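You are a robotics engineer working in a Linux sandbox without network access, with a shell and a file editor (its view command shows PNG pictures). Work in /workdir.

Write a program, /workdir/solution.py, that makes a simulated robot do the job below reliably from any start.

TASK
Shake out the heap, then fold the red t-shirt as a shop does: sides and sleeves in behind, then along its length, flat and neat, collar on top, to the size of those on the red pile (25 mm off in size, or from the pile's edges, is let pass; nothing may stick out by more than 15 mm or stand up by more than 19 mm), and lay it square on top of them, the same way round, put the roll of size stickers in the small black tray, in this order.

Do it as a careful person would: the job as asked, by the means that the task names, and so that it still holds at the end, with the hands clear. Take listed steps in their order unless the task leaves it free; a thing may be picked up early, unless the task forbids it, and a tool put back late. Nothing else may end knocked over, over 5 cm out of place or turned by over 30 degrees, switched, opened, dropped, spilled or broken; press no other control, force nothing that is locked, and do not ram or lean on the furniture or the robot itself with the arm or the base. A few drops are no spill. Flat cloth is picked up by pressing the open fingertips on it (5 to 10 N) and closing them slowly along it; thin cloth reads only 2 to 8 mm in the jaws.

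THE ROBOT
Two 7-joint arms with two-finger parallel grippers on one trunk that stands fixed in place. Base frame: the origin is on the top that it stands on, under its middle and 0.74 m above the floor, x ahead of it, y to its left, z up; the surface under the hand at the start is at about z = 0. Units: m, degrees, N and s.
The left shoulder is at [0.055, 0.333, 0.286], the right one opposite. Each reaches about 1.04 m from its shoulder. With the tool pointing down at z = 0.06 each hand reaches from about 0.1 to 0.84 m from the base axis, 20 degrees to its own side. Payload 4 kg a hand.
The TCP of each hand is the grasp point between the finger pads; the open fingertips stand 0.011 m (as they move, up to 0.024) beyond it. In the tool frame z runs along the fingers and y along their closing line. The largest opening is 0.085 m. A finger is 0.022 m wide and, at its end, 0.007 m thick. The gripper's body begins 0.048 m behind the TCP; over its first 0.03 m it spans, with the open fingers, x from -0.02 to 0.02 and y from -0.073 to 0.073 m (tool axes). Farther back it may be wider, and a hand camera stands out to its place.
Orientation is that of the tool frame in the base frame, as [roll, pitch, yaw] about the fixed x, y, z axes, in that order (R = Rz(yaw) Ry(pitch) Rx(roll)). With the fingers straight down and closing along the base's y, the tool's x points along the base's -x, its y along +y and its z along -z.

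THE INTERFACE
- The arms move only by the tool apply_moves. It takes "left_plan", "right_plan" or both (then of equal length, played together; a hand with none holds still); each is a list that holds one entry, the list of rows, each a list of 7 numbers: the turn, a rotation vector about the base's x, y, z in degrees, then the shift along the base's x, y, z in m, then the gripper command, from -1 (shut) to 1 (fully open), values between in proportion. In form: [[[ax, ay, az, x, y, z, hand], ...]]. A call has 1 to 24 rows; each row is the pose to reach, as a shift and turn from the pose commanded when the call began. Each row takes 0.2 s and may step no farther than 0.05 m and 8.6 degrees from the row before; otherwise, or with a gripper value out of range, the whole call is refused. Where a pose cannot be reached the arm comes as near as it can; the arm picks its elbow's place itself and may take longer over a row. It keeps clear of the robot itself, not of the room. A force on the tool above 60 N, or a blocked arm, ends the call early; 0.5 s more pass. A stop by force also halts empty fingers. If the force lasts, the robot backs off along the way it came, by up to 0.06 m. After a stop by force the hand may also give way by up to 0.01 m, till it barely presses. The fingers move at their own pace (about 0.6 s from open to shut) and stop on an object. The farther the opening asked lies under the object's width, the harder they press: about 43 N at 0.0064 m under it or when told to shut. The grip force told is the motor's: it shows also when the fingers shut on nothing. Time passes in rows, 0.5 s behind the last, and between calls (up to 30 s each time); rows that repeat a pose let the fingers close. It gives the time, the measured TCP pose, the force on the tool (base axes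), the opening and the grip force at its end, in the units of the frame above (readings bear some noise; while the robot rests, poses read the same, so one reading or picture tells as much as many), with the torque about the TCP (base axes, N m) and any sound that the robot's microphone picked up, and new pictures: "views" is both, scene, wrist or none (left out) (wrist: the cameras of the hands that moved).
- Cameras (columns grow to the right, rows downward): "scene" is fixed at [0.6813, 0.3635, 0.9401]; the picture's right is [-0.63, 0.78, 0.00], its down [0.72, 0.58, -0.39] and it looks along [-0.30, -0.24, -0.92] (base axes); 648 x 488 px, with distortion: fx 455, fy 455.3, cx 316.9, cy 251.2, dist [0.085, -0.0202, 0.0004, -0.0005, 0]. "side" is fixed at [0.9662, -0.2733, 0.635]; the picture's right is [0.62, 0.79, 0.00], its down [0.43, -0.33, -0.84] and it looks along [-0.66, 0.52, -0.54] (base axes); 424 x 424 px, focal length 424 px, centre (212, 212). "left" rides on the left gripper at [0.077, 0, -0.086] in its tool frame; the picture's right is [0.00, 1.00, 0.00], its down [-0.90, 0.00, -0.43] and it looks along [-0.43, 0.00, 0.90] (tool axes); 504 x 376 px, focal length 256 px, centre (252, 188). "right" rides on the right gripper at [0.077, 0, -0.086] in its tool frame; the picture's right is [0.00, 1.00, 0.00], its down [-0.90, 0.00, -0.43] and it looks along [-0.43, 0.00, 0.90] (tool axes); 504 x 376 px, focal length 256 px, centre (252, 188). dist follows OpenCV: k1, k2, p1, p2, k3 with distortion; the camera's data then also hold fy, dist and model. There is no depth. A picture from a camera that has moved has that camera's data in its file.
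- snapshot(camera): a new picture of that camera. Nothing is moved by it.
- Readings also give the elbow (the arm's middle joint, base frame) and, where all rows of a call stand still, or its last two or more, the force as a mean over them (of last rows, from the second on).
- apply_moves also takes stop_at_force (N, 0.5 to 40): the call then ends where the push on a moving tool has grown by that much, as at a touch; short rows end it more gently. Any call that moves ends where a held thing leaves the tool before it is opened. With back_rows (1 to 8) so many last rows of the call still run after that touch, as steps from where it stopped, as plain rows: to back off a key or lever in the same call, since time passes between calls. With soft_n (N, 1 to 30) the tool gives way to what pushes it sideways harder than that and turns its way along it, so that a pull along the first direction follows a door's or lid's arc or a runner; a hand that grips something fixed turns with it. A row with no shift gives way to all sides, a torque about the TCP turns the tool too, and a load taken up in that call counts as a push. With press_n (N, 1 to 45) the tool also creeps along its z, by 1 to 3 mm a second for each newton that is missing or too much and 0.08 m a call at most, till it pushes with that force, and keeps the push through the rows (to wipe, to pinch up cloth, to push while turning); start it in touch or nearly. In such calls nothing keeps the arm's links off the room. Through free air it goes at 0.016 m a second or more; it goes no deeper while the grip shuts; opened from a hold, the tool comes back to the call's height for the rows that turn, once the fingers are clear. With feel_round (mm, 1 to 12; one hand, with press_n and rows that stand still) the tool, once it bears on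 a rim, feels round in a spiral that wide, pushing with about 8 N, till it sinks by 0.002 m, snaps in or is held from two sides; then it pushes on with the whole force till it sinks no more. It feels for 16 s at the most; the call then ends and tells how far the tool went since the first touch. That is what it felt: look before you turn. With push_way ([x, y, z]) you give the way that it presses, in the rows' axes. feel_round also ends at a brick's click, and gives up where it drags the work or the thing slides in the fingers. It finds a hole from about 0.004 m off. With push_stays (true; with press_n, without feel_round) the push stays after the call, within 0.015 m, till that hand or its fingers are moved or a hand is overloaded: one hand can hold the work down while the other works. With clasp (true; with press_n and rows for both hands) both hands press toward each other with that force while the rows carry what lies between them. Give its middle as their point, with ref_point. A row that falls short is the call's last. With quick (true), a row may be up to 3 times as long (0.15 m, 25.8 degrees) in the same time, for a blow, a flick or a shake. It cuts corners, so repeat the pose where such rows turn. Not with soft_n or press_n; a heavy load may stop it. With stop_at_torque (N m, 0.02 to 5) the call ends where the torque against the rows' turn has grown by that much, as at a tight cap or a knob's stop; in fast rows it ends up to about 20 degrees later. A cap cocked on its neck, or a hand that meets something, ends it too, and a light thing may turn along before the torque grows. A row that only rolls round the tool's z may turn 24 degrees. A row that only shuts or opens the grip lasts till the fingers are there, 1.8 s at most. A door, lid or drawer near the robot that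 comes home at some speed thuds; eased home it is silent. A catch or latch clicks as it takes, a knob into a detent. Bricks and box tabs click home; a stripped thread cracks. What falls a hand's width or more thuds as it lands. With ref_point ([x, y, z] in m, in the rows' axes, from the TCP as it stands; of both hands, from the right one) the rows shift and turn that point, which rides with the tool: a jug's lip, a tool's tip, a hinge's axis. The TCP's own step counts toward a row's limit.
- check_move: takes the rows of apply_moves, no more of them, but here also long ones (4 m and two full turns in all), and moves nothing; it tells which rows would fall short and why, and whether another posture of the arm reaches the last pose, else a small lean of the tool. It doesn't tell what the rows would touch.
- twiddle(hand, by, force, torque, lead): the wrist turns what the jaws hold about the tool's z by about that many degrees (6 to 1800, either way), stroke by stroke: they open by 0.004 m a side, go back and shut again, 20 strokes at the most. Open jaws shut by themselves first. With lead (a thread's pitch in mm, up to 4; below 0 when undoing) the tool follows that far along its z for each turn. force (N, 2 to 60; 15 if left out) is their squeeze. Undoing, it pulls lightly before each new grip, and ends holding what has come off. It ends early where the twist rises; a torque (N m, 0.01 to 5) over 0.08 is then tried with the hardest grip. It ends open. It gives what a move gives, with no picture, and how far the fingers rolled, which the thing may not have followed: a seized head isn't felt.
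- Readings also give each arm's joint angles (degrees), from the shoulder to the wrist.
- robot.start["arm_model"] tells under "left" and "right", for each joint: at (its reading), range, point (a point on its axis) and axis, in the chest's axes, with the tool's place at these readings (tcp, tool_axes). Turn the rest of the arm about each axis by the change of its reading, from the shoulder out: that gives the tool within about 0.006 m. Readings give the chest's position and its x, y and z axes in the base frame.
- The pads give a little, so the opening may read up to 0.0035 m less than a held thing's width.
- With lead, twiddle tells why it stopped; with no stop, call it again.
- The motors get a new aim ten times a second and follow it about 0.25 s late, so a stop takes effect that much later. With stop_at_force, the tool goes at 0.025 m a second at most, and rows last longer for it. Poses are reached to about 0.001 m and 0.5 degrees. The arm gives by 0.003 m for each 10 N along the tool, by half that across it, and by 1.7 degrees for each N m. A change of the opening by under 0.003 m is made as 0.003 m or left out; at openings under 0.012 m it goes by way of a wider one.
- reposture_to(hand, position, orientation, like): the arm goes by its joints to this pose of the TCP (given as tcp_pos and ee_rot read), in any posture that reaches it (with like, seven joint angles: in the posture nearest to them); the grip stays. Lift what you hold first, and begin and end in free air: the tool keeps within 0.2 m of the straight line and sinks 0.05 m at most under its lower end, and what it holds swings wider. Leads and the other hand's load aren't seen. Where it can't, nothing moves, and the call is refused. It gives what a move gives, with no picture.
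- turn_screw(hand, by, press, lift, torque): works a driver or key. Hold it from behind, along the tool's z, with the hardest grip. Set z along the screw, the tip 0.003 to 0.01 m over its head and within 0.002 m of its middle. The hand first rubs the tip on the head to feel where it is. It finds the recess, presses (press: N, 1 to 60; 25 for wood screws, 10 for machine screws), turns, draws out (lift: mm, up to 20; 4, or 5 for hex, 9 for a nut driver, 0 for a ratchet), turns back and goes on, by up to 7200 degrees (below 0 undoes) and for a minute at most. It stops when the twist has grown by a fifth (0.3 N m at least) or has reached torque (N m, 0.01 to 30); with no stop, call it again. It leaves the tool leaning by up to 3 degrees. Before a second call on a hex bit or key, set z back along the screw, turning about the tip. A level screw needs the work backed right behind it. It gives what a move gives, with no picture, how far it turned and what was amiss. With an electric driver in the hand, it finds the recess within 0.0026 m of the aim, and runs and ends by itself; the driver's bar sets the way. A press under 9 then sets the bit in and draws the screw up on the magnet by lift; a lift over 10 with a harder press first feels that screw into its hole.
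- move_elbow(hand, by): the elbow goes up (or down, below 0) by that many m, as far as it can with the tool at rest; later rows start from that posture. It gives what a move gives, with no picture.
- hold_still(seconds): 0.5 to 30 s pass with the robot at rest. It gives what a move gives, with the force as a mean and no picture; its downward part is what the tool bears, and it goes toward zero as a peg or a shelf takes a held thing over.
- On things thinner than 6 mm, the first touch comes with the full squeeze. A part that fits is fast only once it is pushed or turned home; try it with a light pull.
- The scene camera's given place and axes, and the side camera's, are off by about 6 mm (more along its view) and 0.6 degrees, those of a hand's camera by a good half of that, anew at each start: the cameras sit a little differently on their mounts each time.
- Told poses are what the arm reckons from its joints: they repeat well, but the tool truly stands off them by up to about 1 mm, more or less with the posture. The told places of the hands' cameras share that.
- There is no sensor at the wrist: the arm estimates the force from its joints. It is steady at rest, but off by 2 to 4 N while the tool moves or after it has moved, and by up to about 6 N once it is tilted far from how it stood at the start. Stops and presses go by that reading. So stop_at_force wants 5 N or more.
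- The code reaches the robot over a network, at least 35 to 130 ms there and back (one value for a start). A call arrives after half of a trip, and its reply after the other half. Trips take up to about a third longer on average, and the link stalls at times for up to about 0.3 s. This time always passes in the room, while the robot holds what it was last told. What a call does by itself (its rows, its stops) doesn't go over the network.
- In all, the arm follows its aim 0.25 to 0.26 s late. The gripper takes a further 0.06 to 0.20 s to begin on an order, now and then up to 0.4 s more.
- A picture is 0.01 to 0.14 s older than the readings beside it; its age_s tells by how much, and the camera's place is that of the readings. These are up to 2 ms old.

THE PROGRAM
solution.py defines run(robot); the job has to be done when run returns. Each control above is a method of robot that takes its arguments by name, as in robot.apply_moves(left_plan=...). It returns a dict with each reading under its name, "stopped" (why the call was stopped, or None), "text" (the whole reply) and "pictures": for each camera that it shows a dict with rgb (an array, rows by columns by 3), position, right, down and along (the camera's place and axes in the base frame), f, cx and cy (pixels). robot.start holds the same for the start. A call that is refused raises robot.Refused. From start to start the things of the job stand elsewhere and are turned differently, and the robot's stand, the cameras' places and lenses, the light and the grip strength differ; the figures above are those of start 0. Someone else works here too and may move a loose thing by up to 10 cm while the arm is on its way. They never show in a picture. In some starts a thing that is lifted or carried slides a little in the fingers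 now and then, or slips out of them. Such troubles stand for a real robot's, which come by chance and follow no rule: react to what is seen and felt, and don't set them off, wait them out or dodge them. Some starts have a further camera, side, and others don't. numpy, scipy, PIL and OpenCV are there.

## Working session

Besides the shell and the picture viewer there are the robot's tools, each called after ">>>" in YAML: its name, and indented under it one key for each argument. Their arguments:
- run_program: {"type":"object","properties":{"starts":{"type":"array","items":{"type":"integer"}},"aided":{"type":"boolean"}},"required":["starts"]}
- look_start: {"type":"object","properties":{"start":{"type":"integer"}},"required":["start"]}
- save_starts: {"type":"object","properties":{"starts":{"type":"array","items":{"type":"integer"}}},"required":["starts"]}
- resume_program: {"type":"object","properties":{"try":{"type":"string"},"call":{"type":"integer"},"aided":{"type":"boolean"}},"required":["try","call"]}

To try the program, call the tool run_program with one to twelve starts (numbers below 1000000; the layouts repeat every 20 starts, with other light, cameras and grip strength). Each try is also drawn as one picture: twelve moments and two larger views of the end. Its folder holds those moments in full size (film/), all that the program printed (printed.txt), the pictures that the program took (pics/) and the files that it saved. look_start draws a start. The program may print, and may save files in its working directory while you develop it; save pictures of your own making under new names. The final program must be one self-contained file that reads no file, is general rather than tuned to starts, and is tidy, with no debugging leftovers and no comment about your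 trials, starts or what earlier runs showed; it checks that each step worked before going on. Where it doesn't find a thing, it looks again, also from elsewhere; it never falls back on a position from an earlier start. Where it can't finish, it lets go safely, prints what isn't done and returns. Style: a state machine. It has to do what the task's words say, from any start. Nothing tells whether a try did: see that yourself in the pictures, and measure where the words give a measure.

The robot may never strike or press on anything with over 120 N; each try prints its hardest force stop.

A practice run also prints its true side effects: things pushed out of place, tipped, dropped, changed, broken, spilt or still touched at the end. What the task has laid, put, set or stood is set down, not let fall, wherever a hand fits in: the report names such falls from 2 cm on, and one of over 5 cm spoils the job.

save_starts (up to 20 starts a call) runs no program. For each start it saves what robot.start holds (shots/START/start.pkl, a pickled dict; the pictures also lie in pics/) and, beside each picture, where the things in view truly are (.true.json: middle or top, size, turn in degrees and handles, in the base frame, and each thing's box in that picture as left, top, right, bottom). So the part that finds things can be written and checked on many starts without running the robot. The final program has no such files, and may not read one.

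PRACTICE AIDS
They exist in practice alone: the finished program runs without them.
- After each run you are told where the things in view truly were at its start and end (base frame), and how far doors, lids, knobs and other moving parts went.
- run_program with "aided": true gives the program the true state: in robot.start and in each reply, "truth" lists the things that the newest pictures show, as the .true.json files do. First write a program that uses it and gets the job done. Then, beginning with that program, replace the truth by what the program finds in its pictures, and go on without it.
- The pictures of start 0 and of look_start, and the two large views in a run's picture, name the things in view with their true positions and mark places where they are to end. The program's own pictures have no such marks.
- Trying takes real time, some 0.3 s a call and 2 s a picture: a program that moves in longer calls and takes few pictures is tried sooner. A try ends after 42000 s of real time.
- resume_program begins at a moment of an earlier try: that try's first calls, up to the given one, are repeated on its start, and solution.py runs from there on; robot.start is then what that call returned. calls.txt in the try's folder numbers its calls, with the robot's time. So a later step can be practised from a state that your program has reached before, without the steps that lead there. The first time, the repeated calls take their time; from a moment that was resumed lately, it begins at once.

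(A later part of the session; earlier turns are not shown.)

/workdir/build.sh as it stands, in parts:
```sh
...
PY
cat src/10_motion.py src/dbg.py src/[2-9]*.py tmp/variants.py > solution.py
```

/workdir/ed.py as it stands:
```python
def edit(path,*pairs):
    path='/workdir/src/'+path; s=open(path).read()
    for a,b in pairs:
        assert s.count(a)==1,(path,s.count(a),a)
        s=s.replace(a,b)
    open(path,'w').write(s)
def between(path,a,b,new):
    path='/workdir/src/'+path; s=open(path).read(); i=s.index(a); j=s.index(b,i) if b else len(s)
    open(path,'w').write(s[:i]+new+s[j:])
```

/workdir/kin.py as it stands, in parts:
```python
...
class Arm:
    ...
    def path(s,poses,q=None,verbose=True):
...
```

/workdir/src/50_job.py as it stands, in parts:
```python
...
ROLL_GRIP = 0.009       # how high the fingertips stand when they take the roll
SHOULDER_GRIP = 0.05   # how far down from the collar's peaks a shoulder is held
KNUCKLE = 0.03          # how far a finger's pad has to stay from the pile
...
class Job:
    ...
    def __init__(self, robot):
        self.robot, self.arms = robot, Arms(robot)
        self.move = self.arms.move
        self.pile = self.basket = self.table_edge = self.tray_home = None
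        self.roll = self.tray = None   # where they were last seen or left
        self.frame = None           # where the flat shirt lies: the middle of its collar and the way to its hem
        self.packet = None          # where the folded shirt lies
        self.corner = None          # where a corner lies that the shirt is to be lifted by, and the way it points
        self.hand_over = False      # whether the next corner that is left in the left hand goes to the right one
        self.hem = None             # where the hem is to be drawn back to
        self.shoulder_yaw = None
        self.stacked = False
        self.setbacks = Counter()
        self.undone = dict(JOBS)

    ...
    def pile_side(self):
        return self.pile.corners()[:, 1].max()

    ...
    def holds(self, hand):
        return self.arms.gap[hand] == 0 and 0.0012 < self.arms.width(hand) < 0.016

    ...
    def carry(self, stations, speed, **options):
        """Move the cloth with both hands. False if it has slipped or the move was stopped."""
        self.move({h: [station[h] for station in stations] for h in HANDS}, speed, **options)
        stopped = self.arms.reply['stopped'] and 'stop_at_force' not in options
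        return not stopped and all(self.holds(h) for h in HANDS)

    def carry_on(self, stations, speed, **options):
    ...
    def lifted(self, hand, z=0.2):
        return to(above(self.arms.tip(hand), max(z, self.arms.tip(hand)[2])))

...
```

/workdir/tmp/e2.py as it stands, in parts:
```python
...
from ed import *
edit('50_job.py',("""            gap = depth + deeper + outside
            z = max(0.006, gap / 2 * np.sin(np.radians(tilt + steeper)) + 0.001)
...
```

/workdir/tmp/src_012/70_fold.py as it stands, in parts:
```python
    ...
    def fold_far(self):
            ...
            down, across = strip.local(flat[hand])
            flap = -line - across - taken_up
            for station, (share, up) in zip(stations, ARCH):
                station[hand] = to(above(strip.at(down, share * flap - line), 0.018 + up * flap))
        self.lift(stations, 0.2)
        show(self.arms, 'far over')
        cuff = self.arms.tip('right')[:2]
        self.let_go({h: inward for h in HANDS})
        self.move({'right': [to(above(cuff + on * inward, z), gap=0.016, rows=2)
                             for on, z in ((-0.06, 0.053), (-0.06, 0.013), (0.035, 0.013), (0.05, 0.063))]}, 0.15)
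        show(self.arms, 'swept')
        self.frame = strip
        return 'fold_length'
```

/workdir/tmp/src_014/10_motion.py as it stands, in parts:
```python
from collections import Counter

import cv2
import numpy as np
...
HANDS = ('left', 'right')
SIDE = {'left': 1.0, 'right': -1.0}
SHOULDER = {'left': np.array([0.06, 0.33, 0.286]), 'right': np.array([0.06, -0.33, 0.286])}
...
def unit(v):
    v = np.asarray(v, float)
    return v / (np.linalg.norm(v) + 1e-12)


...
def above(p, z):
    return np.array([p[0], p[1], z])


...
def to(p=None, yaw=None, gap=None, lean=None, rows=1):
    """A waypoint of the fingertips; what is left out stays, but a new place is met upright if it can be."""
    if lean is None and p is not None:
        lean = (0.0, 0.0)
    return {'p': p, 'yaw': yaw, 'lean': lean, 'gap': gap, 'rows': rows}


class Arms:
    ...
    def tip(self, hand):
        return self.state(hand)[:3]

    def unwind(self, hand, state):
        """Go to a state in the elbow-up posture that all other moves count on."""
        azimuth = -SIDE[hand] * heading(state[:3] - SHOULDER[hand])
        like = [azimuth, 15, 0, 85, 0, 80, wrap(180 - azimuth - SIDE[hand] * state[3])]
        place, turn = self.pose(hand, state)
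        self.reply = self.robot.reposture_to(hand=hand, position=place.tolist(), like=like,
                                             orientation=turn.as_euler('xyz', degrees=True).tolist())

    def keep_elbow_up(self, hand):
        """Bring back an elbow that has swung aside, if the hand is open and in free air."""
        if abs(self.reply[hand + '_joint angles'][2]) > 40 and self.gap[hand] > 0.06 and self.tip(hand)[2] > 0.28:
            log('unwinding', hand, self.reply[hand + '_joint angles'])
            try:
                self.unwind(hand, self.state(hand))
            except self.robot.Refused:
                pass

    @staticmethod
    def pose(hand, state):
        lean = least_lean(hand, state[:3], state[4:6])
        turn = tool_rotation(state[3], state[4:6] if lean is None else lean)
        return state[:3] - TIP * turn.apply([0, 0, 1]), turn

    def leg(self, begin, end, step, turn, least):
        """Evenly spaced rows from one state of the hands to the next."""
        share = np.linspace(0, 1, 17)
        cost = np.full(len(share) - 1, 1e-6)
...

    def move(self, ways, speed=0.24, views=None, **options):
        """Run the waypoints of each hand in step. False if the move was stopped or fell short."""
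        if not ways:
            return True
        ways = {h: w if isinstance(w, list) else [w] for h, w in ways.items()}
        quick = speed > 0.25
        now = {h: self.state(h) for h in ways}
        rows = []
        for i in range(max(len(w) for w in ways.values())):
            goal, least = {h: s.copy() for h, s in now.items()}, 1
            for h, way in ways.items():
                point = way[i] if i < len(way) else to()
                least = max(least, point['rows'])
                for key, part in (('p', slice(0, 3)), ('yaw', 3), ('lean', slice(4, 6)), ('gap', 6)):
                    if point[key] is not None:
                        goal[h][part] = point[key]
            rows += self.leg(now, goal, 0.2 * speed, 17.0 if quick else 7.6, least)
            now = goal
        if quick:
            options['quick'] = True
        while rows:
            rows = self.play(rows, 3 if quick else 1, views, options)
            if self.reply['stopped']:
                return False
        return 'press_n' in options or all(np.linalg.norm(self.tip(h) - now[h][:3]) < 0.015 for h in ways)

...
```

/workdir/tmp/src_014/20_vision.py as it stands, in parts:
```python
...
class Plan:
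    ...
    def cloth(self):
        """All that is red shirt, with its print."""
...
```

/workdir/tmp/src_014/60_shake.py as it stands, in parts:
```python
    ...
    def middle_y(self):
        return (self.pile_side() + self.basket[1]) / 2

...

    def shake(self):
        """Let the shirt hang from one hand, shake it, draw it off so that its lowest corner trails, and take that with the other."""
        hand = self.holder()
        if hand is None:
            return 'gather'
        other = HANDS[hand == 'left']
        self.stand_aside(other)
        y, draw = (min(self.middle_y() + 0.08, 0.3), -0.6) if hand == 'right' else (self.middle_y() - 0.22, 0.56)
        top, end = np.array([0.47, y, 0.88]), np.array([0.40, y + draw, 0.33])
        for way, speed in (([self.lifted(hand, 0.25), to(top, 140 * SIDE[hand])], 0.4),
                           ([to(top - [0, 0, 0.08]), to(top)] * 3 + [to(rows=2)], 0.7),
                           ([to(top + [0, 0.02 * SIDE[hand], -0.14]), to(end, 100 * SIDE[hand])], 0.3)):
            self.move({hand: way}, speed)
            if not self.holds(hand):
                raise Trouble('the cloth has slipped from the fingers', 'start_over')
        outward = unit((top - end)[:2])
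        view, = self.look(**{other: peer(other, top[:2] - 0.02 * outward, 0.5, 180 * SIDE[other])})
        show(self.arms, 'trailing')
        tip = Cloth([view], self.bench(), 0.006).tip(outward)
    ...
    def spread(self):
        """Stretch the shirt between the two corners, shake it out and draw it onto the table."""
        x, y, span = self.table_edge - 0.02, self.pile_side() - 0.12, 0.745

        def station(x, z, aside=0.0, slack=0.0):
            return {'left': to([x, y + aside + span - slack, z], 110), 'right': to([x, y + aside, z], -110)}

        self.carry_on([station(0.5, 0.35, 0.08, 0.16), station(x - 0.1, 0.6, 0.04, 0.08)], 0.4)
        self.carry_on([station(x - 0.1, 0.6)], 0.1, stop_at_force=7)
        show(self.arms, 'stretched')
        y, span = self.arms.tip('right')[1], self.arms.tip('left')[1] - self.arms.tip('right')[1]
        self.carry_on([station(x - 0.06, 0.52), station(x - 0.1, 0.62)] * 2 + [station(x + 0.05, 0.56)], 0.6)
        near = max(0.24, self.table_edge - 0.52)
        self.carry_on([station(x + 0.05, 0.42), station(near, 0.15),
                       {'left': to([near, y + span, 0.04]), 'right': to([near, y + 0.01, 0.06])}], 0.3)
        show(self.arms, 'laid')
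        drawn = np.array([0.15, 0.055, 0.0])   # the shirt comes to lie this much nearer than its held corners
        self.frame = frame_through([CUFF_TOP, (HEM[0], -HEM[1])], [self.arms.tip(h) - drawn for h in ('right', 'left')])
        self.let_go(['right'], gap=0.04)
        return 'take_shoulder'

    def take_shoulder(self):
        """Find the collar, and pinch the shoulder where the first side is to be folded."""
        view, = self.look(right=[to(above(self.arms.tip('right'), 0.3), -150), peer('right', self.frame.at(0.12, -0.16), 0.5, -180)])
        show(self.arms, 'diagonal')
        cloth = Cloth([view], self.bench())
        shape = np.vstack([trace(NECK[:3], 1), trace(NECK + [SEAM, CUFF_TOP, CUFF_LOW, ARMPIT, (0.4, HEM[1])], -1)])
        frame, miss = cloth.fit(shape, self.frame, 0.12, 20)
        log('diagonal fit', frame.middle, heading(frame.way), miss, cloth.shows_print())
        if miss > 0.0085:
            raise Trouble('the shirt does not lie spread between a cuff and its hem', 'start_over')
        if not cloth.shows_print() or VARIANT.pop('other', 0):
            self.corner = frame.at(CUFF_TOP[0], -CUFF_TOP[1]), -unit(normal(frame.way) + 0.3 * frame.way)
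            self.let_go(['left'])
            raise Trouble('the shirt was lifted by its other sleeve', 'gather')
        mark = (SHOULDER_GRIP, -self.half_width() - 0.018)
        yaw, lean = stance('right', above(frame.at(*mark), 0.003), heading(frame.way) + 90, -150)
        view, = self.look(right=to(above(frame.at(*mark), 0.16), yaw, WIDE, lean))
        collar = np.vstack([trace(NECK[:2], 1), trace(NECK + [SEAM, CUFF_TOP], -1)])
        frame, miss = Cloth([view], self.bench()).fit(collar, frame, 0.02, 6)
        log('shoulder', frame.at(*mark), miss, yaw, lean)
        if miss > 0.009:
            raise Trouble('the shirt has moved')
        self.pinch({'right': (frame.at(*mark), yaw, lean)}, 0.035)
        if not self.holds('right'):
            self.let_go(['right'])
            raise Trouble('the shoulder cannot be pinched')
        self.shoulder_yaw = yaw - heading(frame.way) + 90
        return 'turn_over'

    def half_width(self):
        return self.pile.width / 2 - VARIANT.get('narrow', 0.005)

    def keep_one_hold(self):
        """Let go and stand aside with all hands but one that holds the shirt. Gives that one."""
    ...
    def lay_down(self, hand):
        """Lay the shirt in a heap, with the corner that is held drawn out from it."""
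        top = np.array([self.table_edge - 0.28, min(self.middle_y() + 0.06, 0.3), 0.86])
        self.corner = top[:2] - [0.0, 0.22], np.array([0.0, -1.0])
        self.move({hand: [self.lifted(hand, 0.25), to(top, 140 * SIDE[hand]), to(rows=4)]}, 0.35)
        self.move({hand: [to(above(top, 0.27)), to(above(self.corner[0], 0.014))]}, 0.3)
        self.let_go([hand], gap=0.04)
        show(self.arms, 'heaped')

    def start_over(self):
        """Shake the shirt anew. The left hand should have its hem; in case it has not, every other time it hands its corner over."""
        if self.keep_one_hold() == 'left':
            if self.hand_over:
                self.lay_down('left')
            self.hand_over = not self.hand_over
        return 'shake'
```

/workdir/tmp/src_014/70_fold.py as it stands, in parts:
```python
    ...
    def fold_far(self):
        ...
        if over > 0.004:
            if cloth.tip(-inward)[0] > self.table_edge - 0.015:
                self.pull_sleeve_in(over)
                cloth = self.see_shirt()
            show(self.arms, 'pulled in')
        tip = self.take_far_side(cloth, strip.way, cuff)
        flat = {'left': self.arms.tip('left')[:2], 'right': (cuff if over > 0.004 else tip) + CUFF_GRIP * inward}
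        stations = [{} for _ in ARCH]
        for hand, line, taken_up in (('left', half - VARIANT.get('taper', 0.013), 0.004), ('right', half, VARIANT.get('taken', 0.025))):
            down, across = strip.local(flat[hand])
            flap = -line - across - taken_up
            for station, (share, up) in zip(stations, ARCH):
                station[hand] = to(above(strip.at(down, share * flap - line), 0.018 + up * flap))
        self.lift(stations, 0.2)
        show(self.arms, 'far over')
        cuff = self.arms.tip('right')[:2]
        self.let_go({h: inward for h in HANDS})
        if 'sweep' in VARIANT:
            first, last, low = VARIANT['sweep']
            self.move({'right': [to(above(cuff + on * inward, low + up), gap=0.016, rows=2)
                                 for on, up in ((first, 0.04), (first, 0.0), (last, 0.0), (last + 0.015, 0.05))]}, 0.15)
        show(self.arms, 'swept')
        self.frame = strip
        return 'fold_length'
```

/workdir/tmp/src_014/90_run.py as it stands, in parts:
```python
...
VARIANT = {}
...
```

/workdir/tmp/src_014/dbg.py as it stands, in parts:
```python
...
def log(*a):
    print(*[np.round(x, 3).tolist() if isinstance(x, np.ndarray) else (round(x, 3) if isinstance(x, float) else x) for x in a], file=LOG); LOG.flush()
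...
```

```bash
cd /workdir; grep -n -i "reposture" runs/014_start34/calls.txt | cut -c1-200; grep -h -A1 "^unwinding" runs/014*/log.txt runs/012*/log.txt | cut -c1-190 | grep -v "^--" | head -40
```

```text
1:1 8.1 s reposture_to
2:2 17.0 s reposture_to
5:5 25.2 s reposture_to
30:30 96.8 s reposture_to
41:41 130.7 s reposture_to
61:61 192.4 s reposture_to
80:80 250.4 s reposture_to
100:100 300.8 s reposture_to
101:101 306.2 s reposture_to
unwinding right [54.0, 21.4, 62.1, 57.2, -7.7, 105.9, -87.0]
found [0.524, 0.439] [0.532, -0.31] -2.341 0.347 0.271 [0.515, 0.6] 0.78
unwinding left [21.9, 16.6, 42.2, 68.7, -11.3, 98.2, -73.0]
lobes [[0.578, 0.192], [0.59, -0.012], [0.422, 0.158], [0.398, 0.06]]
unwinding right [21.1, 28.6, -52.7, 63.0, 33.2, 92.9, -65.8]
diagonal t=123.8 real=4457 ('l', [0.264, 0.457, 0.029], [-0.6, -0.4, -0.6], 0.0035, -19) ('r', [0.432, 0.023, 0.377], [-0.5, 1.4, 0.2], 0.085, 7) 
unwinding right [-99.9, -30.6, -115.3, 63.4, -23.2, 90.2, -24.3]
diagonal t=193.0 real=8090 ('l', [0.262, 0.458, 0.03], [-0.3, 0.6, -1.0], 0.0035, -5) ('r', [0.431, 0.024, 0.375], [0.9, 1.8, -0.1], 0.085, 6) 
unwinding left [26.0, 25.2, 44.3, 52.2, -5.8, 105.9, -76.9]
unwinding right [47.3, 17.8, 62.7, 61.4, -4.4, 106.2, -78.1]
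found [0.504, 0.345] [0.478, -0.395] 11.141 0.351 0.274 [0.512, 0.502] 0.775
unwinding left [35.6, 16.7, 46.4, 69.4, -12.2, 98.7, -82.5]
lobes [[0.425, -0.135], [0.408, 0.078], [0.58, -0.095], [0.525, 0.095]]
unwinding right [-106.2, -18.8, -131.7, 73.2, -8.6, 83.3, -28.3]
diagonal t=182.4 real=7184 ('l', [0.259, 0.397, 0.03], [1.2, -1.7, 0.7], 0.004, -114) ('r', [0.425, -0.035, 0.376], [0.1, 0.7, 1.3], 0.0851, 4) 
unwinding left [-135.0, -42.4, -73.7, 67.2, -47.2, 117.3, -49.5]
tip [0.505, -0.051] [0.501, -0.06] [0.184, 0.983] -90.0 [0.0, 0.0]
unwinding left [-44.9, 4.8, -74.0, 89.2, 10.7, 78.9, -29.6]
trailing t=241.6 real=9501 ('l', [0.415, 0.199, 0.377], [0.0, -1.2, 0.5], 0.0851, -28) ('r', [0.402, -0.381, 0.33], [0.4, 2.0, -0.1], 0.004, -23) 
unwinding right [8.5, 21.3, -56.4, 73.9, 28.1, 88.0, -61.6]
diagonal t=273.0 real=11362 ('l', [0.253, 0.398, 0.044], [-1.1, -1.7, 0.9], 0.0036, -36) ('r', [0.418, -0.036, 0.376], [-0.9, -0.3, 0.8], 0.0851, 4) 
unwinding right [-92.1, -40.7, -80.1, 72.6, -42.4, 97.5, -2.0]
diagonal t=326.4 real=13491 ('l', [0.258, 0.397, 0.032], [0.9, -2.7, -1.0], 0.0036, -108) ('r', [0.427, -0.035, 0.375], [1.6, -0.2, 1.2], 0.0851, 2) 
unwinding left [-120.6, -33.9, -68.2, 88.0, -41.2, 95.6, 46.6]
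== leave
unwinding left [62.2, 9.3, 54.1, 72.8, 4.6, 103.5, -97.4]
found [0.376, 0.254] [0.335, -0.46] 4.92 0.348 0.274 [0.41, 0.407] 0.675
unwinding left [92.9, 9.6, 67.7, 85.5, -3.9, 79.9, -26.2]
trailing t=95.0 real=2377 ('l', [0.415, 0.111, 0.377], [0.4, 0.8, 1.0], 0.0847, 2) ('r', [0.4, -0.47, 0.33], [1.1, -1.2, 0.4], 0.0044, -28) 
unwinding right [-84.1, -29.8, -79.1, 84.2, -29.8, 88.6, 1.0]
diagonal t=126.9 real=4930 ('l', [0.24, 0.317, 0.043], [-0.9, -0.9, 0.5], 0.0041, -36) ('r', [0.406, -0.116, 0.375], [-0.4, -1.7, 3.2], 0.0851, -4) 
unwinding left [-127.5, -38.6, -68.2, 71.7, -41.2, 117.6, -47.5]
near folded t=180.9 real=7450 ('l', [0.426, 0.297, 0.42], [0.4, 0.5, 0.8], 0.0851, 0) ('r', [0.427, -0.183, 0.42], [0.6, -0.8, 1.6], 0.0847, 20) 
unwinding left [-137.1, 5.6, -144.7, 85.8, 3.4, 98.7, -97.3]
sides in t=230.4 real=8916 ('l', [0.329, 0.298, 0.419], [0.3, -1.0, -0.7], 0.0847, -12) ('r', [0.341, -0.182, 0.42], [1.3, -2.5, 1.9], 0.0847, -4) 
unwinding left [10.4, 5.4, -59.1, 78.6, 15.8, 94.4, -67.6]
unwinding right [-76.7, -7.4, -61.4, 77.6, 5.0, 102.5, -73.3]
pile again (array([-0.00021743,  0.00086597]), -0.07244102681443376, np.float64(0.3482400000000002), np.float64(0.27400000000000035))
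unwinding right [64.1, 19.3, 55.2, 57.6, -4.4, 106.5, -102.3]
found [0.528, 0.556] [0.519, -0.21] 0.651 0.343 0.269 [0.518, 0.71] 0.778
```

```bash
cd /workdir; cat > tmp/e3.py <<'E'
import sys; sys.path.insert(0,'/workdir')
from ed import *
between('10_motion.py',"    def keep_elbow_up(self, hand):","    @staticmethod\n    def pose(",'''    def keep_elbow_up(self, hand):
        """Bring back an elbow that has swung aside, if the hand is open and in free air; if need be farther from the shoulder."""
        for limit, radius in ((40, 0.0), (80, 0.42)):
            state = self.state(hand)
            if abs(self.reply[hand + '_joint angles'][2]) < limit or state[6] < 0.06 or state[2] < 0.28:
                return
            log('unwinding', hand, self.reply[hand + '_joint angles'])
            outward = state[:2] - SHOULDER[hand][:2]
            state[:2] += unit(outward) * max(0.0, radius - np.linalg.norm(outward))
            with suppress(self.robot.Refused):
                self.unwind(hand, state)

''')
edit('10_motion.py',("from collections import Counter\n","from collections import Counter\nfrom contextlib import suppress\n"))
E
python tmp/e3.py; sed -n '/def keep_elbow_up/,/def leg/p' src/10_motion.py; grep -h "^far over\|^swept\|^pulled in" runs/014*/log.txt | cut -c1-150 | head -8; cat variants.json | head -c 900
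```

```text
    def keep_elbow_up(self, hand):
        """Bring back an elbow that has swung aside, if the hand is open and in free air; if need be farther from the shoulder."""
        for limit, radius in ((40, 0.0), (80, 0.42)):
            state = self.state(hand)
            if abs(self.reply[hand + '_joint angles'][2]) < limit or state[6] < 0.06 or state[2] < 0.28:
                return
            log('unwinding', hand, self.reply[hand + '_joint angles'])
            outward = state[:2] - SHOULDER[hand][:2]
            state[:2] += unit(outward) * max(0.0, radius - np.linalg.norm(outward))
            with suppress(self.robot.Refused):
                self.unwind(hand, state)

    @staticmethod
    def pose(hand, state):
        lean = least_lean(hand, state[:3], state[4:6])
        turn = tool_rotation(state[3], state[4:6] if lean is None else lean)
        return state[:3] - TIP * turn.apply([0, 0, 1]), turn

    def leg(self, begin, end, step, turn, least):
pulled in t=196.1 real=7941 ('l', [0.401, 0.3, 0.42], [1.1, -1.5, -0.2], 0.0851, 0) ('r', [0.411, -0.179, 0.42], [2.5, -2.2, 0.2], 0.0851, 6) 
far over t=216.2 real=8704 ('l', [0.354, 0.372, 0.015], [1.0, 0.6, 1.7], 0.0022, -64) ('r', [0.267, -0.142, 0.014], [0.2, -2.1, 1.3], 0.003, -5) 
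swept t=218.5 real=8860 ('l', [0.339, 0.372, 0.085], [0.1, -0.3, -1.1], 0.0252, -78) ('r', [0.25, -0.142, 0.084], [0.3, -0.2, 0.0], 0.0248, -10) 
far over t=201.3 real=8098 ('l', [0.394, 0.658, 0.016], [-0.1, 1.0, 1.0], 0.0031, -58) ('r', [0.286, 0.157, 0.011], [-0.3, 1.7, 2.4], 0.0031, -12) 
swept t=204.2 real=8229 ('l', [0.378, 0.657, 0.086], [-0.5, 1.3, 1.4], 0.0247, -65) ('r', [0.27, 0.157, 0.081], [0.3, 1.6, 0.5], 0.0252, -13) 
far over t=211.7 real=8230 ('l', [0.386, 0.457, 0.013], [0.7, 0.4, -1.8], 0.0028, -61) ('r', [0.298, -0.043, 0.012], [2.4, 1.6, 2.4], 0.0032, 10) 
swept t=213.9 real=8392 ('l', [0.371, 0.457, 0.084], [0.5, 1.2, -2.9], 0.0248, -72) ('r', [0.282, -0.043, 0.081], [-0.1, 0.4, -0.3], 0.0252, 14) 
far over t=205.9 real=8622 ('l', [0.353, 0.395, 0.015], [-1.8, -0.3, -0.3], 0.0039, -48) ('r', [0.289, -0.117, 0.014], [1.0, -0.1, 1.1], 0.0031, 2) 
{"21":{"again":"right","stop":"tent","late":320},"29":{"again":"left","stop":"tent","late":320},"23":{"lobe":2,"stop":"tent","late":320},
 "24":{"late":200},"25":{"late":200},"33":{"late":200},"35":{"late":200},"26":{"late":200,"taken":0.035},"32":{"late":200,"taken":0.035},
 "31":{"late":200,"taken":0.035,"sweep":[-0.04,0.015,0.019]},"38":{"late":200,"taken":0.035,"sweep":[-0.04,0.015,0.019]},"34":{"late":200,"taken":0.015}}
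```

```bash
cd /workdir; cat > tmp/e4.py <<'E'
import sys; sys.path.insert(0,'/workdir')
from ed import *
edit('70_fold.py',("('right', half, VARIANT.get('taken', 0.025))","('right', half, VARIANT.get('taken', 0.05) + 0.01 * (over > 0.004))"),
("""        if 'sweep' in VARIANT:
            first, last, low = VARIANT['sweep']
            self.move({'right': [to(above(cuff + on * inward, low + up), gap=0.016, rows=2)
                                 for on, up in ((first, 0.04), (first, 0.0), (last, 0.0), (last + 0.015, 0.05))]}, 0.15)
""","""        self.move({'right': [to(above(cuff + on * inward, z), gap=0.016, rows=2)
                             for on, z in ((-0.04, 0.06), (-0.04, 0.019), (0.015, 0.019), (0.03, 0.07))]}, 0.15)
"""))
edit('60_shake.py',("VARIANT.get('narrow', 0.005)","VARIANT.get('narrow', 0.006)"))
E
python tmp/e4.py; grep -n "def half_width" -A2 src/*.py; for s in 24 25 33 35 26 32 31 38 34; do echo $s $(grep -h "^strip" runs/014_start$s/log.txt | sed -E 's/top.*near/near/' | cut -c1-330); done
```

```text
src/60_shake.py:140:    def half_width(self):
src/60_shake.py-141-        return self.pile.width / 2 - VARIANT.get('narrow', 0.006)
src/60_shake.py-142-
24 strip [0.326, 0.055] 90.246 0.684 0.243 near [0.117, 0.122, 0.122, 0.119, 0.119, 0.118, 0.121, 0.121, 0.123, 0.125, 0.125, 0.13, 0.134] far [0.125, 0.125, 0.123, 0.121, 0.121, 0.121, 0.121, 0.121, 0.122, 0.122, 0.122, 0.132, 0.132]
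25 strip [0.348, 0.345] 91.09 0.667 0.239 near [0.123, 0.125, 0.121, 0.118, 0.117, 0.116, 0.118, 0.119, 0.121, 0.12, 0.119, 0.125, 0.119] far [0.114, 0.117, 0.118, 0.119, 0.12, 0.121, 0.119, 0.118, 0.121, 0.122, 0.121, 0.124, 0.125]
33 strip [0.352, 0.156] 91.205 0.673 0.243 near [0.123, 0.127, 0.123, 0.12, 0.118, 0.117, 0.121, 0.123, 0.122, 0.123, 0.125, 0.126, 0.13] far [0.119, 0.124, 0.124, 0.125, 0.124, 0.125, 0.123, 0.117, 0.12, 0.119, 0.12, 0.119, 0.117]
35 strip [0.329, 0.108] 90.486 0.672 0.244 near [0.123, 0.123, 0.122, 0.119, 0.119, 0.121, 0.123, 0.123, 0.12, 0.122, 0.125, 0.128, 0.13] far [0.12, 0.121, 0.124, 0.124, 0.126, 0.123, 0.123, 0.121, 0.119, 0.121, 0.12, 0.12, 0.121]
26 strip [0.359, 0.144] 89.885 0.676 0.255 near [0.118, 0.123, 0.126, 0.126, 0.126, 0.126, 0.127, 0.129, 0.129, 0.129, 0.129, 0.132, 0.142] far [0.126, 0.129, 0.129, 0.13, 0.129, 0.131, 0.131, 0.126, 0.126, 0.128, 0.128, 0.126, 0.125]
32 strip [0.331, 0.082] 89.511 0.684 0.244 near [0.122, 0.125, 0.121, 0.119, 0.117, 0.117, 0.12, 0.123, 0.123, 0.121, 0.124, 0.13, 0.13] far [0.121, 0.121, 0.123, 0.122, 0.124, 0.124, 0.124, 0.121, 0.12, 0.12, 0.117, 0.116, 0.118]
31 strip [0.335, 0.082] 91.839 0.683 0.252 near [0.127, 0.135, 0.133, 0.129, 0.125, 0.123, 0.124, 0.127, 0.126, 0.126, 0.125, 0.128, 0.134] far [0.12, 0.124, 0.126, 0.127, 0.126, 0.131, 0.13, 0.126, 0.126, 0.125, 0.121, 0.122, 0.12]
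38 strip [0.332, 0.094] 90.855 0.669 0.247 near [0.115, 0.125, 0.125, 0.124, 0.121, 0.12, 0.119, 0.126, 0.125, 0.124, 0.124, 0.123, 0.127] far [0.113, 0.122, 0.125, 0.128, 0.129, 0.12, 0.13, 0.126, 0.124, 0.123, 0.123, 0.122, 0.12]
34 strip [0.328, 0.049] 89.491 0.679 0.241 near [0.117, 0.12, 0.121, 0.119, 0.119, 0.119, 0.125, 0.12, 0.121, 0.121, 0.124, 0.13, 0.133] far [0.107, 0.114, 0.116, 0.121, 0.121, 0.115, 0.117, 0.129, 0.129, 0.126, 0.125, 0.122, 0.122]
```

```bash
cd /workdir; python vis3.py 014 strip 24 25 33 35 26 32 31 38 34; python -c "
from PIL import Image; print(Image.open('/workdir/tmp/a.png').size)"
```

```text
(1458, 768)
```

View /workdir/tmp/a.png

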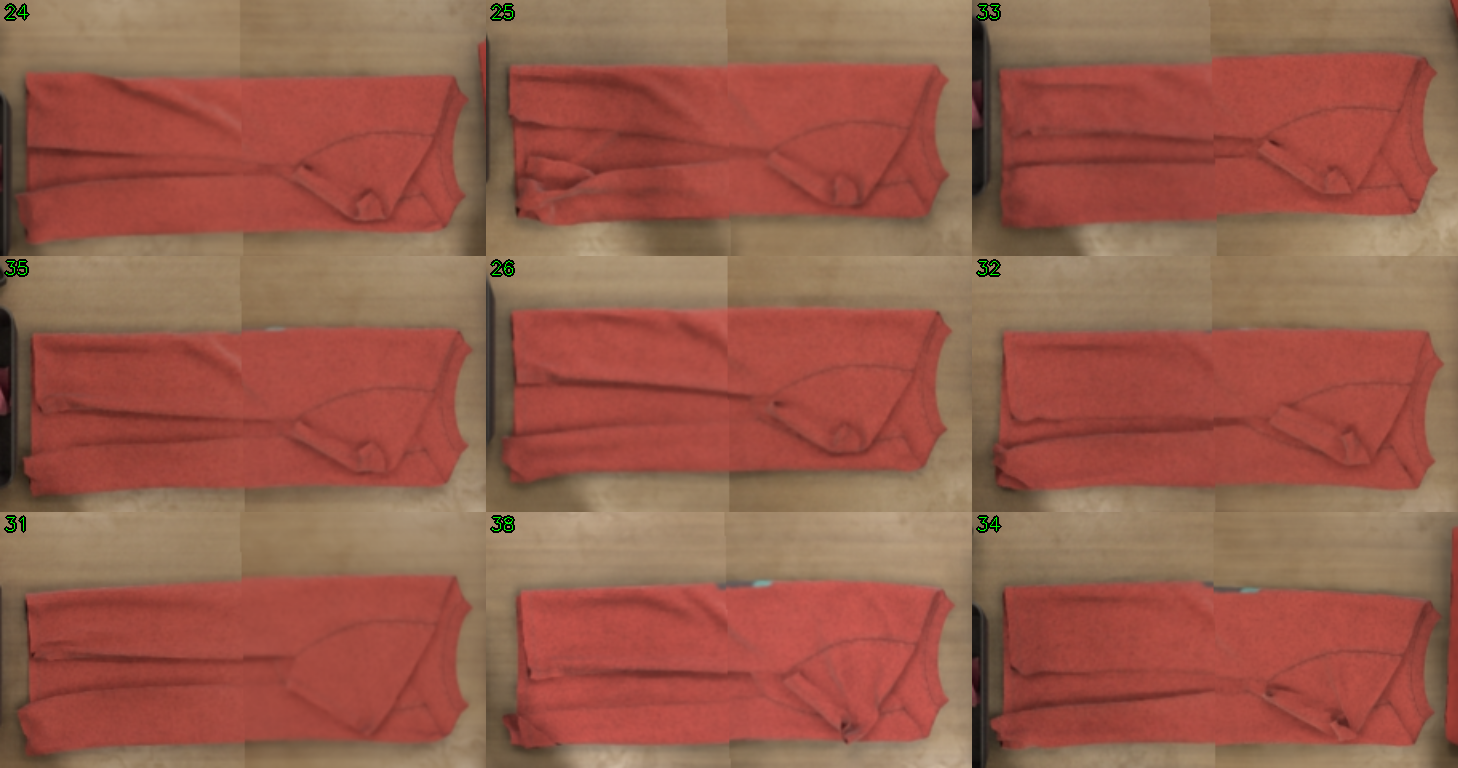

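```bash
cd /workdir; cat > tmp/e5.py <<'E'
import sys; sys.path.insert(0,'/workdir')
from ed import *
edit('60_shake.py',("""        y, draw = (min(self.middle_y() + 0.08, 0.3), -0.6) if hand == 'right' else (self.middle_y() - 0.22, 0.56)
        top, end = np.array([0.47, y, 0.88]), np.array([0.40, y + draw, 0.33])
        for way, speed in (([self.lifted(hand, 0.25), to(top, 140 * SIDE[hand])], 0.4),
""","""        y, draw, z = (min(self.middle_y() + 0.08, 0.3), -0.6, 0.33) if hand == 'right' else (self.middle_y() - 0.22, 0.56, 0.42)
        top, end = np.array([0.47, y, 0.88]), np.array([0.40, y + draw, z])
        for way, speed in (([self.raised(hand), to(top, 140 * SIDE[hand])], 0.4),
"""),
("[self.lifted(hand, 0.25), to(top, 140 * SIDE[hand]), to(rows=4)]","[self.raised(hand), to(top, 140 * SIDE[hand]), to(rows=4)]"),
("""    def shake(self):
""","""    def raised(self, hand):
        \"\"\"The first waypoint on the way up with the shirt: not too near the shoulder, where the elbow would swing round.\"\"\"
        return to(np.maximum(self.arms.tip(hand), [0.42, -np.inf, 0.25]))

    def shake(self):
"""),
("""        if miss > 0.0085:
""","""        if miss > 0.0085:
            farthest = cloth.tip([1, 0])   # it lies nearer to the hand that had the hem
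            self.hand_over = farthest is not None and farthest[1] < self.arms.tip('left')[1] - DIAGONAL / 2
"""),
("self.pile_side() - 0.12, 0.745","self.pile_side() - 0.12, DIAGONAL"),
("""        \"\"\"Shake the shirt anew. The left hand should have its hem; in case it has not, every other time it hands its corner over.\"\"\"
        if self.keep_one_hold() == 'left':
            if self.hand_over:
                self.lay_down('left')
            self.hand_over = not self.hand_over
        return 'shake'
""","""        \"\"\"Shake the shirt anew. If the left hand has a cuff instead of the hem, it lays that ready for the right one.\"\"\"
        if self.keep_one_hold() == 'left' and self.hand_over:
            self.lay_down('left')
        self.hand_over = False
        return 'shake'
"""))
edit('50_job.py',("SHOULDER_GRIP = 0.05   #","DIAGONAL = 0.745        # how far apart the hands hold a cuff and the opposite corner of the hem\nSHOULDER_GRIP = 0.05    #"),
("# whether the next corner that is left in the left hand goes to the right one","# whether the corner in the left hand belongs in the right one"),
("""        self.move({h: [station[h] for station in stations] for h in HANDS}, speed, **options)
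        stopped = self.arms.reply['stopped'] and 'stop_at_force' not in options
        return not stopped and all(self.holds(h) for h in HANDS)
""","""        there = self.move({h: [station[h] for station in stations] for h in HANDS}, speed, within=0.05, **options)
        return (there or 'stop_at_force' in options) and all(self.holds(h) for h in HANDS)
"""))
edit('10_motion.py',("def move(self, ways, speed=0.24, views=None, **options):","def move(self, ways, speed=0.24, views=None, within=0.015, **options):"),
("now[h][:3]) < 0.015 for","now[h][:3]) < within for"))
E
python tmp/e5.py; grep -h "! move False" runs/014*/log.txt runs/012*/log.txt | sed -E 's/\[-?[0-9].*//' | cut -c1-230 | head -30
```

```text
  ! move False ['left', 'right'] t=258.2 None [] 
  ! move False ['left', 'right'] t=263.4 None [] 
  ! move False ['left', 'right'] t=116.2 None [] 
  ! move False ['left', 'right'] t=120.5 None [] 
  ! move False ['left', 'right'] t=236.4 stopped in row 8 (right hand): the arm was blocked (hand on the other arm); the commanded pose is now the measured one ['stopped in row 8 (right hand): the arm was blocked (hand on the othe
  ! move False ['left'] t=35.9 stopped in row 9 (left hand): the held thing left the tool; the commanded pose is now the measured one ['stopped in row 9 (left hand): the held thing left the tool; the commanded pose is now the meas
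  ! move False ['left', 'right'] t=113.0 None [] 
  ! move False ['left', 'right'] t=117.5 None [] 
  ! move False ['left', 'right'] t=174.9 None [] 
  ! move False ['left', 'right'] t=179.3 None [] 
  ! move False ['left', 'right'] t=222.8 None ['left hand out of reach, approached as far as the arm can: row 1 (row 1: joint 1 at its end (1 is at the shoulder); short by 0.086 m and 7.0 degrees)'] 
  ! move False ['left', 'right'] t=224.1 None ['left hand out of reach, approached as far as the arm can: row 1 (row 1: joint 1 at its end (1 is at the shoulder); short by 0.024 m and 2.0 degrees)'] 
  ! move False ['left', 'right'] t=113.0 None [] 
  ! move False ['left', 'right'] t=118.0 None [] 
  ! move False ['left'] t=260.7 stopped in row 1 (left hand): the arm was blocked (arm near the other arm); the commanded pose is now the measured one ['stopped in row 1 (left hand): the arm was blocked (arm near the other arm); t
  ! move False ['left'] t=263.9 None ['left hand out of reach, approached as far as the arm can: row 1 (row 1: the arm would meet the other arm; short by 0.018 m and 4.0 degrees)'] 
  ! move False ['left'] t=264.7 None ['left hand out of reach, approached as far as the arm can: row 1 (row 1: the arm would meet the other arm; short by 0.02 m and 2.0 degrees)'] 
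  ! move False ['left'] t=269.5 None ['left hand out of reach, approached as far as the arm can: row 6 (row 6: the arm would meet the other arm; short by 0.008 m and 0.0 degrees)'] 
  ! move False ['left', 'right'] t=106.4 None [] 
  ! move False ['left', 'right'] t=111.2 None [] 
  ! move False ['left', 'right'] t=113.4 None [] 
  ! move False ['left', 'right'] t=121.4 None [] 
  ! move False ['left', 'right'] t=125.8 None [] 
  ! move False ['left', 'right'] t=187.6 None [] 
  ! move False ['left', 'right'] t=192.1 None [] 
  ! move False ['left', 'right'] t=253.1 None [] 
  ! move False ['left', 'right'] t=258.2 None [] 
  ! move False ['left', 'right'] t=325.2 stopped in row 6 (left hand): the arm was blocked; the commanded pose is now the measured one ['stopped in row 6 (left hand): the arm was blocked; the commanded pose is now the measured one
  ! move False ['left'] t=130.6 stopped in row 8 (left hand): the held thing left the tool; the commanded pose is now the measured one ['stopped in row 8 (left hand): the held thing left the tool; the commanded pose is now the mea
  ! move False ['left'] t=172.1 stopped in row 8 (left hand): the held thing left the tool; the commanded pose is now the measured one ['stopped in row 8 (left hand): the held thing left the tool; the commanded pose is now the mea
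```

```bash
cd /workdir; grep -h -B3 -A3 "t=113.0 None" runs/014*/log.txt | grep -v "^     \[" | cut -c1-260; grep -h "! move False" tmp/mock*.log | cut -c1-200 | head
```

```text
== spread
stretched t=111.0 real=3637 ('l', [0.655, 0.496, 0.599], [2.3, -0.3, -0.2], 0.0039, -28) ('r', [0.655, -0.247, 0.6], [-0.5, 4.4, -0.7], 0.0039, -31) 
  ! move False ['left', 'right'] t=113.0 None [] [-20.1, 35.0, -28.3, 26.3, 23.9, 70.9, 76.3] [-1.4, 34.8, -30.2, 25.7, 25.1, 74.3, 57.3]
  ! move False ['left', 'right'] t=117.5 None [] [-51.3, 28.7, -15.4, 138.2, 27.3, 17.2, 81.3] [6.2, 23.2, -23.2, 141.7, 23.8, 22.2, 19.5]
laid t=117.5 real=4166 ('l', [0.26, 0.497, 0.021], [-1.0, -0.4, 2.5], 0.0039, -15) ('r', [0.26, -0.238, 0.044], [1.3, 0.6, 0.7], 0.0039, -23) 
--
== spread
stretched t=111.1 real=3950 ('l', [0.655, 0.416, 0.6], [1.0, -5.5, -3.7], 0.0048, -41) ('r', [0.656, -0.327, 0.6], [-3.7, 2.9, 0.3], 0.0048, -58) 
  ! move False ['left', 'right'] t=113.0 None [] [-16.5, 35.0, -37.9, 27.2, 32.0, 73.8, 67.9] [-11.5, 38.6, -53.2, 25.3, 46.0, 78.4, 59.3]
  ! move False ['left', 'right'] t=118.0 None [] [-43.5, 29.6, -26.3, 140.9, 35.6, 21.8, 55.8] [-37.3, 27.5, -53.0, 141.4, 38.6, 34.1, 21.4]
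laid t=118.0 real=4565 ('l', [0.261, 0.418, 0.023], [0.3, -2.3, 1.6], 0.0048, -26) ('r', [0.256, -0.317, 0.06], [-3.2, 0.0, -0.9], 0.0048, -53) 
```

```bash
cd /workdir; sed -i 's/within=0.05, \*\*options/within=0.06, **options/' src/50_job.py; ls runs | sed 's/_.*//' | uniq -c | tr '\n' ' '; echo; cat runs/*/log.txt | grep -v "^ " | sed -E 's/ t=[0-9].*//; s/ [-\[({0-9].*//' | sort | uniq -c | sort -rn | awk '{$1=$1};1' | tr '\n' ';' | cut -c1-2500
```

```text
      1 002       4 003       7 004      12 005      12 006      12 007      12 008       1 009       1 010      12 011      12 012      12 014 
581 pinched;239 edge grips;234 unwinding left;170 tip;155 unwinding right;121 roll grip;121 roll;116 tray;97 laid;93 let go;90 == shake;88 trailing;84 stretched;84 == spread;84 == gather;83 diagonal fit;83 diagonal;83 == take_shoulder;82 lobes;80 == clear_roll;74 tray again None;72 found;72 == survey;72 == find_things;72 == clear_tray;66 tent;66 shoulder;62 on its front;62 near folded;62 far fit;62 == fold_near;62 == fold_far;61 strip;61 sides in;61 == fold_length;60 scan stack;60 far over;57 dragged;57 == turn_over;53 corner over;53 == return_tray;52 hung;52 hem fold;51 laid again;50 stacked;50 == stack;49 held at;48 shaken;47 turned over;47 result;43 == stow_roll;42 packet;42 folded;40 stack;40 over the pile;40 on the pile;40 == inspect;36 scan strip;33 peeled;33 == give_up;31 far grips tip;31 far grips;30 scan packet;30 pile again;27 patting;27 patted;27 hem corner;26 gave up;24 {'name': 'small black tray', 'centre':;24 {'name': 'roll of size stickers', 'centre':;23 swept;22 {'name': 'towel basket', 'centre':;22 == leave;21 pulled in;18 tray back;17 near;15 roll in tray;15 == check_roll;14 heaped;13 == start_over;12 {'name': 'band tray', 'top':;12 wide;12 tray moved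;12 tray held;12 roll moved;12 roll held;12 parked;11 {'name': 'pink face towel', 'centre':;11 TROUBLE the shirt does not lie spread between a cuff and its hem;11 TROUBLE the cloth is not in the fingers;10 TROUBLE the roll or the tray is not found;9 shoulder grips;9 room;9 near seen;9 near fit;9 fold at;8 TROUBLE the roll was not carried;7 up;7 spread;7 look;7 home;7 flat;7 ['red t-shirt', 'roll of size stickers', 'band tray', 'small black tray', 'pink face towel', 'towel basket'];7 TROUBLE the edge of the cloth cannot be pinched;5 pre;5 hang;5 grab;5 flat2;4 end grip;4 TROUBLE the shirt does not lie with its front up;4 TROUBLE the folded shirt is not seen;3 result None;3 ['red t-shirt', 'roll of size stickers', 'band tray', 'small black tray', 'pink face towel', 'towel basket', 'folded red t-shirt'];3 TROUBLE the shirt does not hang from a corner;3 TROUBLE the outline of the folded shirt is not seen;3 TROUBLE test;2 TROUBLE the shirt was lifted by its other sleeve;2 TROUBLE the cloth has moved;1 {'centre':;1 drawn back;1 draw back;1 [8.9,;1 [7.9,;1 [7.8,;1 [6.8,;1 [12.5,;1 [12.4,;1 [11.8,;1 ['red t-shirt', 'roll of size stickers', 'band tray', 'small black tray', 'folded red t-shirt'];1 ['red t-shirt', 'roll of size stickers', 'band tray', 'pink face towel', 'towel basket', 'small black tray
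```

```bash
cd /workdir; for s in 24 33 35 26 32 31 38 34; do echo == $s; grep -h -A1 "^folded\|^stacked\|^sides in" runs/014_start$s/log.txt | grep "^     \[" | cut -c1-200; done
```

```text
== 24
     [[0.267, 0.405, 0.014], [0.342, 0.386, 0.02], [0.257, -0.16, 0.024], [0.395, -0.118, 0.019]] neck [0.342, -0.27, 0.003] top 0.034 open 0.46
     [[0.261, 0.186, 0.011], [0.334, 0.165, 0.017], [0.333, 0.031, 0.02], [0.388, 0.081, 0.013]] neck [0.332, 0.219, 0.002] top 0.036 open 0.26
     [[0.209, -0.546, 0.047], [0.234, -0.46, 0.058], [0.375, -0.435, 0.06], [0.315, -0.408, 0.052]] neck [0.175, -0.475, 0.041] top 0.077 open 0.26
== 33
     [[0.303, 0.492, 0.011], [0.359, 0.478, 0.017], [0.283, -0.051, 0.022], [0.419, -0.043, 0.011]] neck [0.372, -0.17, 0.003] top 0.031 open 0.49
     [[0.339, 0.162, 0.006], [0.401, 0.153, 0.01], [0.368, 0.01, 0.007], [0.447, 0.102, 0.014]] neck [0.4, 0.21, 0.002] top 0.038 open 0.26
     [[0.354, -0.453, 0.046], [0.353, -0.391, 0.048], [0.483, -0.36, 0.044], [0.446, -0.355, 0.056]] neck [0.278, -0.416, 0.041] top 0.078 open 0.28
== 35
     [[0.254, 0.453, 0.018], [0.332, 0.425, 0.018], [0.259, -0.113, 0.02], [0.404, -0.078, 0.006]] neck [0.344, -0.223, 0.004] top 0.033 open 0.47
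     [[0.261, 0.163, 0.004], [0.335, 0.145, 0.016], [0.334, 0.016, 0.019], [0.398, 0.097, 0.015]] neck [0.339, 0.218, 0.002] top 0.039 open 0.26
     [[0.26, -0.507, 0.042], [0.293, -0.414, 0.055], [0.427, -0.391, 0.066], [0.369, -0.376, 0.063]] neck [0.207, -0.421, 0.041] top 0.08 open 0.28
== 26
     [[0.282, 0.501, 0.011], [0.381, 0.477, 0.02], [0.292, -0.059, 0.019], [0.43, -0.031, 0.006]] neck [0.375, -0.179, 0.003] top 0.036 open 0.49
     [[0.286, 0.172, 0.002], [0.388, 0.157, 0.01], [0.333, 0.038, 0.005], [0.425, 0.087, 0.015]] neck [0.364, 0.216, 0.002] top 0.038 open 0.26
     [[0.334, -0.455, 0.043], [0.375, -0.345, 0.048], [0.486, -0.459, 0.044], [0.47, -0.339, 0.053]] neck [0.328, -0.372, 0.043] top 0.078 open 0.27
== 32
     [[0.271, 0.436, 0.013], [0.322, 0.401, 0.019], [0.283, -0.137, 0.023], [0.417, -0.088, 0.012]] neck [0.327, -0.236, 0.003] top 0.037 open 0.46
     [[0.271, 0.202, 0.007], [0.322, 0.165, 0.017], [0.329, 0.028, 0.016], [0.409, 0.083, 0.015]] neck [0.329, 0.222, 0.002] top 0.041 open 0.25
     [[0.28, -0.515, 0.044], [0.329, -0.441, 0.057], [0.454, -0.399, 0.068], [0.421, -0.383, 0.063]] neck [0.248, -0.456, 0.041] top 0.085 open 0.26
== 31
     [[0.258, 0.43, 0.002], [0.353, 0.406, 0.02], [0.239, -0.127, 0.024], [0.405, -0.099, 0.014]] neck [0.34, -0.243, 0.003] top 0.028 open 0.49
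     [[0.288, 0.198, 0.002], [0.386, 0.18, 0.016], [0.28, 0.087, 0.009], [0.431, 0.073, 0.015]] neck [0.36, 0.204, 0.002] top 0.038 open 0.25
     [[0.235, -0.522, 0.041], [0.275, -0.417, 0.055], [0.377, -0.528, 0.049], [0.458, -0.485, 0.055]] neck [0.232, -0.439, 0.041] top 0.088 open 0.27
== 38
     [[0.251, 0.457, 0.003], [0.323, 0.413, 0.018], [0.224, -0.112, 0.031], [0.399, -0.07, 0.006]] neck [0.346, -0.225, 0.004] top 0.045 open 0.48
     [[0.28, 0.228, 0.002], [0.355, 0.188, 0.01], [0.25, 0.072, 0.017], [0.415, 0.056, 0.014]] neck [0.367, 0.212, 0.003] top 0.049 open 0.25
     [[0.182, -0.541, 0.043], [0.23, -0.441, 0.051], [0.364, -0.528, 0.049], [0.423, -0.4, 0.062]] neck [0.201, -0.447, 0.045] top 0.078 open 0.26
== 34
     [[0.247, 0.406, 0.014], [0.325, 0.366, 0.017], [0.244, -0.155, 0.028], [0.417, -0.117, 0.005]] neck [0.339, -0.273, 0.002] top 0.04 open 0.47
     [[0.224, 0.187, 0.003], [0.31, 0.148, 0.015], [0.308, 0.034, 0.027], [0.391, 0.066, 0.014]] neck [0.308, 0.199, 0.002] top 0.048 open 0.25
     [[0.217, -0.526, 0.041], [0.267, -0.428, 0.052], [0.414, -0.415, 0.059], [0.371, -0.374, 0.061]] neck [0.211, -0.427, 0.041] top 0.078 open 0.26
```

```bash
cd /workdir; for f in $(grep -l "^patted" runs/*/log.txt); do echo -n "$(basename $(dirname $f)): "; grep -h -A1 "^patting\|^patted\|^stacked\|^on the pile\|^folded" $f | grep -v "^--" | sed -E 's/ t=.*//; s/.* top ([0-9.]+) open.*/\1/' | tr '\n' ' '; echo; done; grep -n "patting" -B12 -A8 tmp/src_0*/80_stack.py | head -50
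```

```text
011_start0: folded 0.041 on the pile 0.084 stacked 0.077 patting 0.077 patted 0.077 stacked 0.077 
011_start1: patting 0.023 patted 0.025 patting 0.032 patted 0.03 patting 0.042 patted 0.042 folded 0.042 on the pile 0.081 stacked 0.077 patting 0.077 patted 0.077 stacked 0.077 
011_start11: folded 0.041 on the pile 0.077 stacked 0.076 patting 0.076 patted 0.076 stacked 0.076 
011_start12: folded 0.04 on the pile 0.09 stacked 0.088 patting 0.089 patted 0.088 stacked 0.088 
011_start14: patting 0.022 patted 0.022 patting 0.034 patted 0.034 patting 0.046 patted 0.046 folded 0.046 on the pile 0.083 stacked 0.082 patting 0.082 patted 0.082 stacked 0.082 
011_start15: patting 0.022 patted 0.022 patting 0.028 patted 0.028 patting 0.042 patted 0.041 folded 0.041 on the pile 0.12 stacked 0.117 patting 0.118 patted 0.118 stacked 0.118 
011_start18: folded 0.042 on the pile 0.079 stacked 0.078 patting 0.078 patted 0.078 stacked 0.078 
011_start3: patting 0.022 patted 0.022 patting 0.023 patted 0.023 patting 0.043 patted 0.043 folded 0.043 on the pile 0.087 stacked 0.079 patting 0.079 patted 0.079 stacked 0.079 
011_start5: patting 0.023 patted 0.022 patting 0.027 patted 0.027 
011_start6: folded 0.044 on the pile 0.08 stacked 0.077 patting 0.078 patted 0.077 stacked 0.077 
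011_start9: patting 0.021 patted 0.021 patting 0.034 patted 0.035 patting 0.042 patted 0.042 folded 0.042 on the pile 0.083 stacked 0.076 patting 0.077 patted 0.077 stacked 0.077 
```

```bash
cd /workdir; for s in 24 33 35 26 32 31 38 34; do echo -n "$s: "; sed -n '/^== stack/,$p' runs/014_start$s/log.txt | grep -A1 "^folded\|^pinched\|^on the pile\|^let go\|^stacked" | grep -v "^--" | sed -E "s/ t=.*\('l', \[[^]]*\], \[[^]]*\], ([0-9.]+),.*\('r', \[[^]]*\], \[[^]]*\], ([0-9.]+),.*/ \1 \2/; s/.* top ([0-9.]+) open.*/=\1;/" | tr '\n' ' '; echo; done; python vis3.py 014 stack 24 33 35 26 32 31 38 34; ls runs/014_start31/film runs/014_start31/pics | tail -22 | tr '\n' ' '
```

```text
24: folded 0.0851 0.0851 =0.036; pinched 0.0044 0.0078 =0.037; pinched 0.0059 0.0078 =0.038; on the pile 0.0052 0.0067 =0.081; let go 0.04 0.04 =0.077; stacked 0.0851 0.0851 =0.077; 
33: folded 0.0852 0.0852 =0.038; pinched 0.0072 0.0072 =0.037; on the pile 0.0064 0.0068 =0.081; let go 0.0404 0.0396 =0.078; stacked 0.0852 0.0848 =0.078; 
35: folded 0.0853 0.0849 =0.039; pinched 0.0077 0.0068 =0.042; on the pile 0.0068 0.0068 =0.081; let go 0.0397 0.0397 =0.08; stacked 0.0853 0.0853 =0.08; 
26: folded 0.0852 0.0852 =0.038; pinched 0.0064 0.006 =0.038; on the pile 0.006 0.004 =0.079; let go 0.04 0.04 =0.078; stacked 0.0848 0.0852 =0.078; 
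32: folded 0.0853 0.0853 =0.041; pinched 0.0069 0.0071 =0.042; on the pile 0.0064 0.0069 =0.085; let go 0.0405 0.0396 =0.085; stacked 0.0853 0.0853 =0.085; 
31: folded 0.0851 0.0851 =0.038; pinched 0.0076 0.0081 =0.036; on the pile 0.0059 0.0076 =0.089; let go 0.04 0.0403 =0.088; stacked 0.0851 0.0851 =0.088; 
38: folded 0.0851 0.0851 =0.049; pinched 0.0087 0.0076 =0.049; on the pile 0.008 0.0068 =0.08; let go 0.0399 0.0399 =0.078; stacked 0.0851 0.0851 =0.078; 
34: folded 0.0851 0.0847 =0.048; pinched 0.0068 0.0084 =0.043; on the pile 0.0065 0.0068 =0.083; let go 0.0405 0.0401 =0.078; stacked 0.0851 0.0851 =0.078; 
099_right.json 099_right.png 114_left.json 114_left.png 114_right.json 114_right.png 117_left.json 117_left.png 117_right.json 117_right.png 131_right.json 131_right.png 135_left.json 135_left.png 140_left.json 140_left.png 142_left.json 142_left.png 143_left.json 143_left.png 148_left.json 148_left.png 
```

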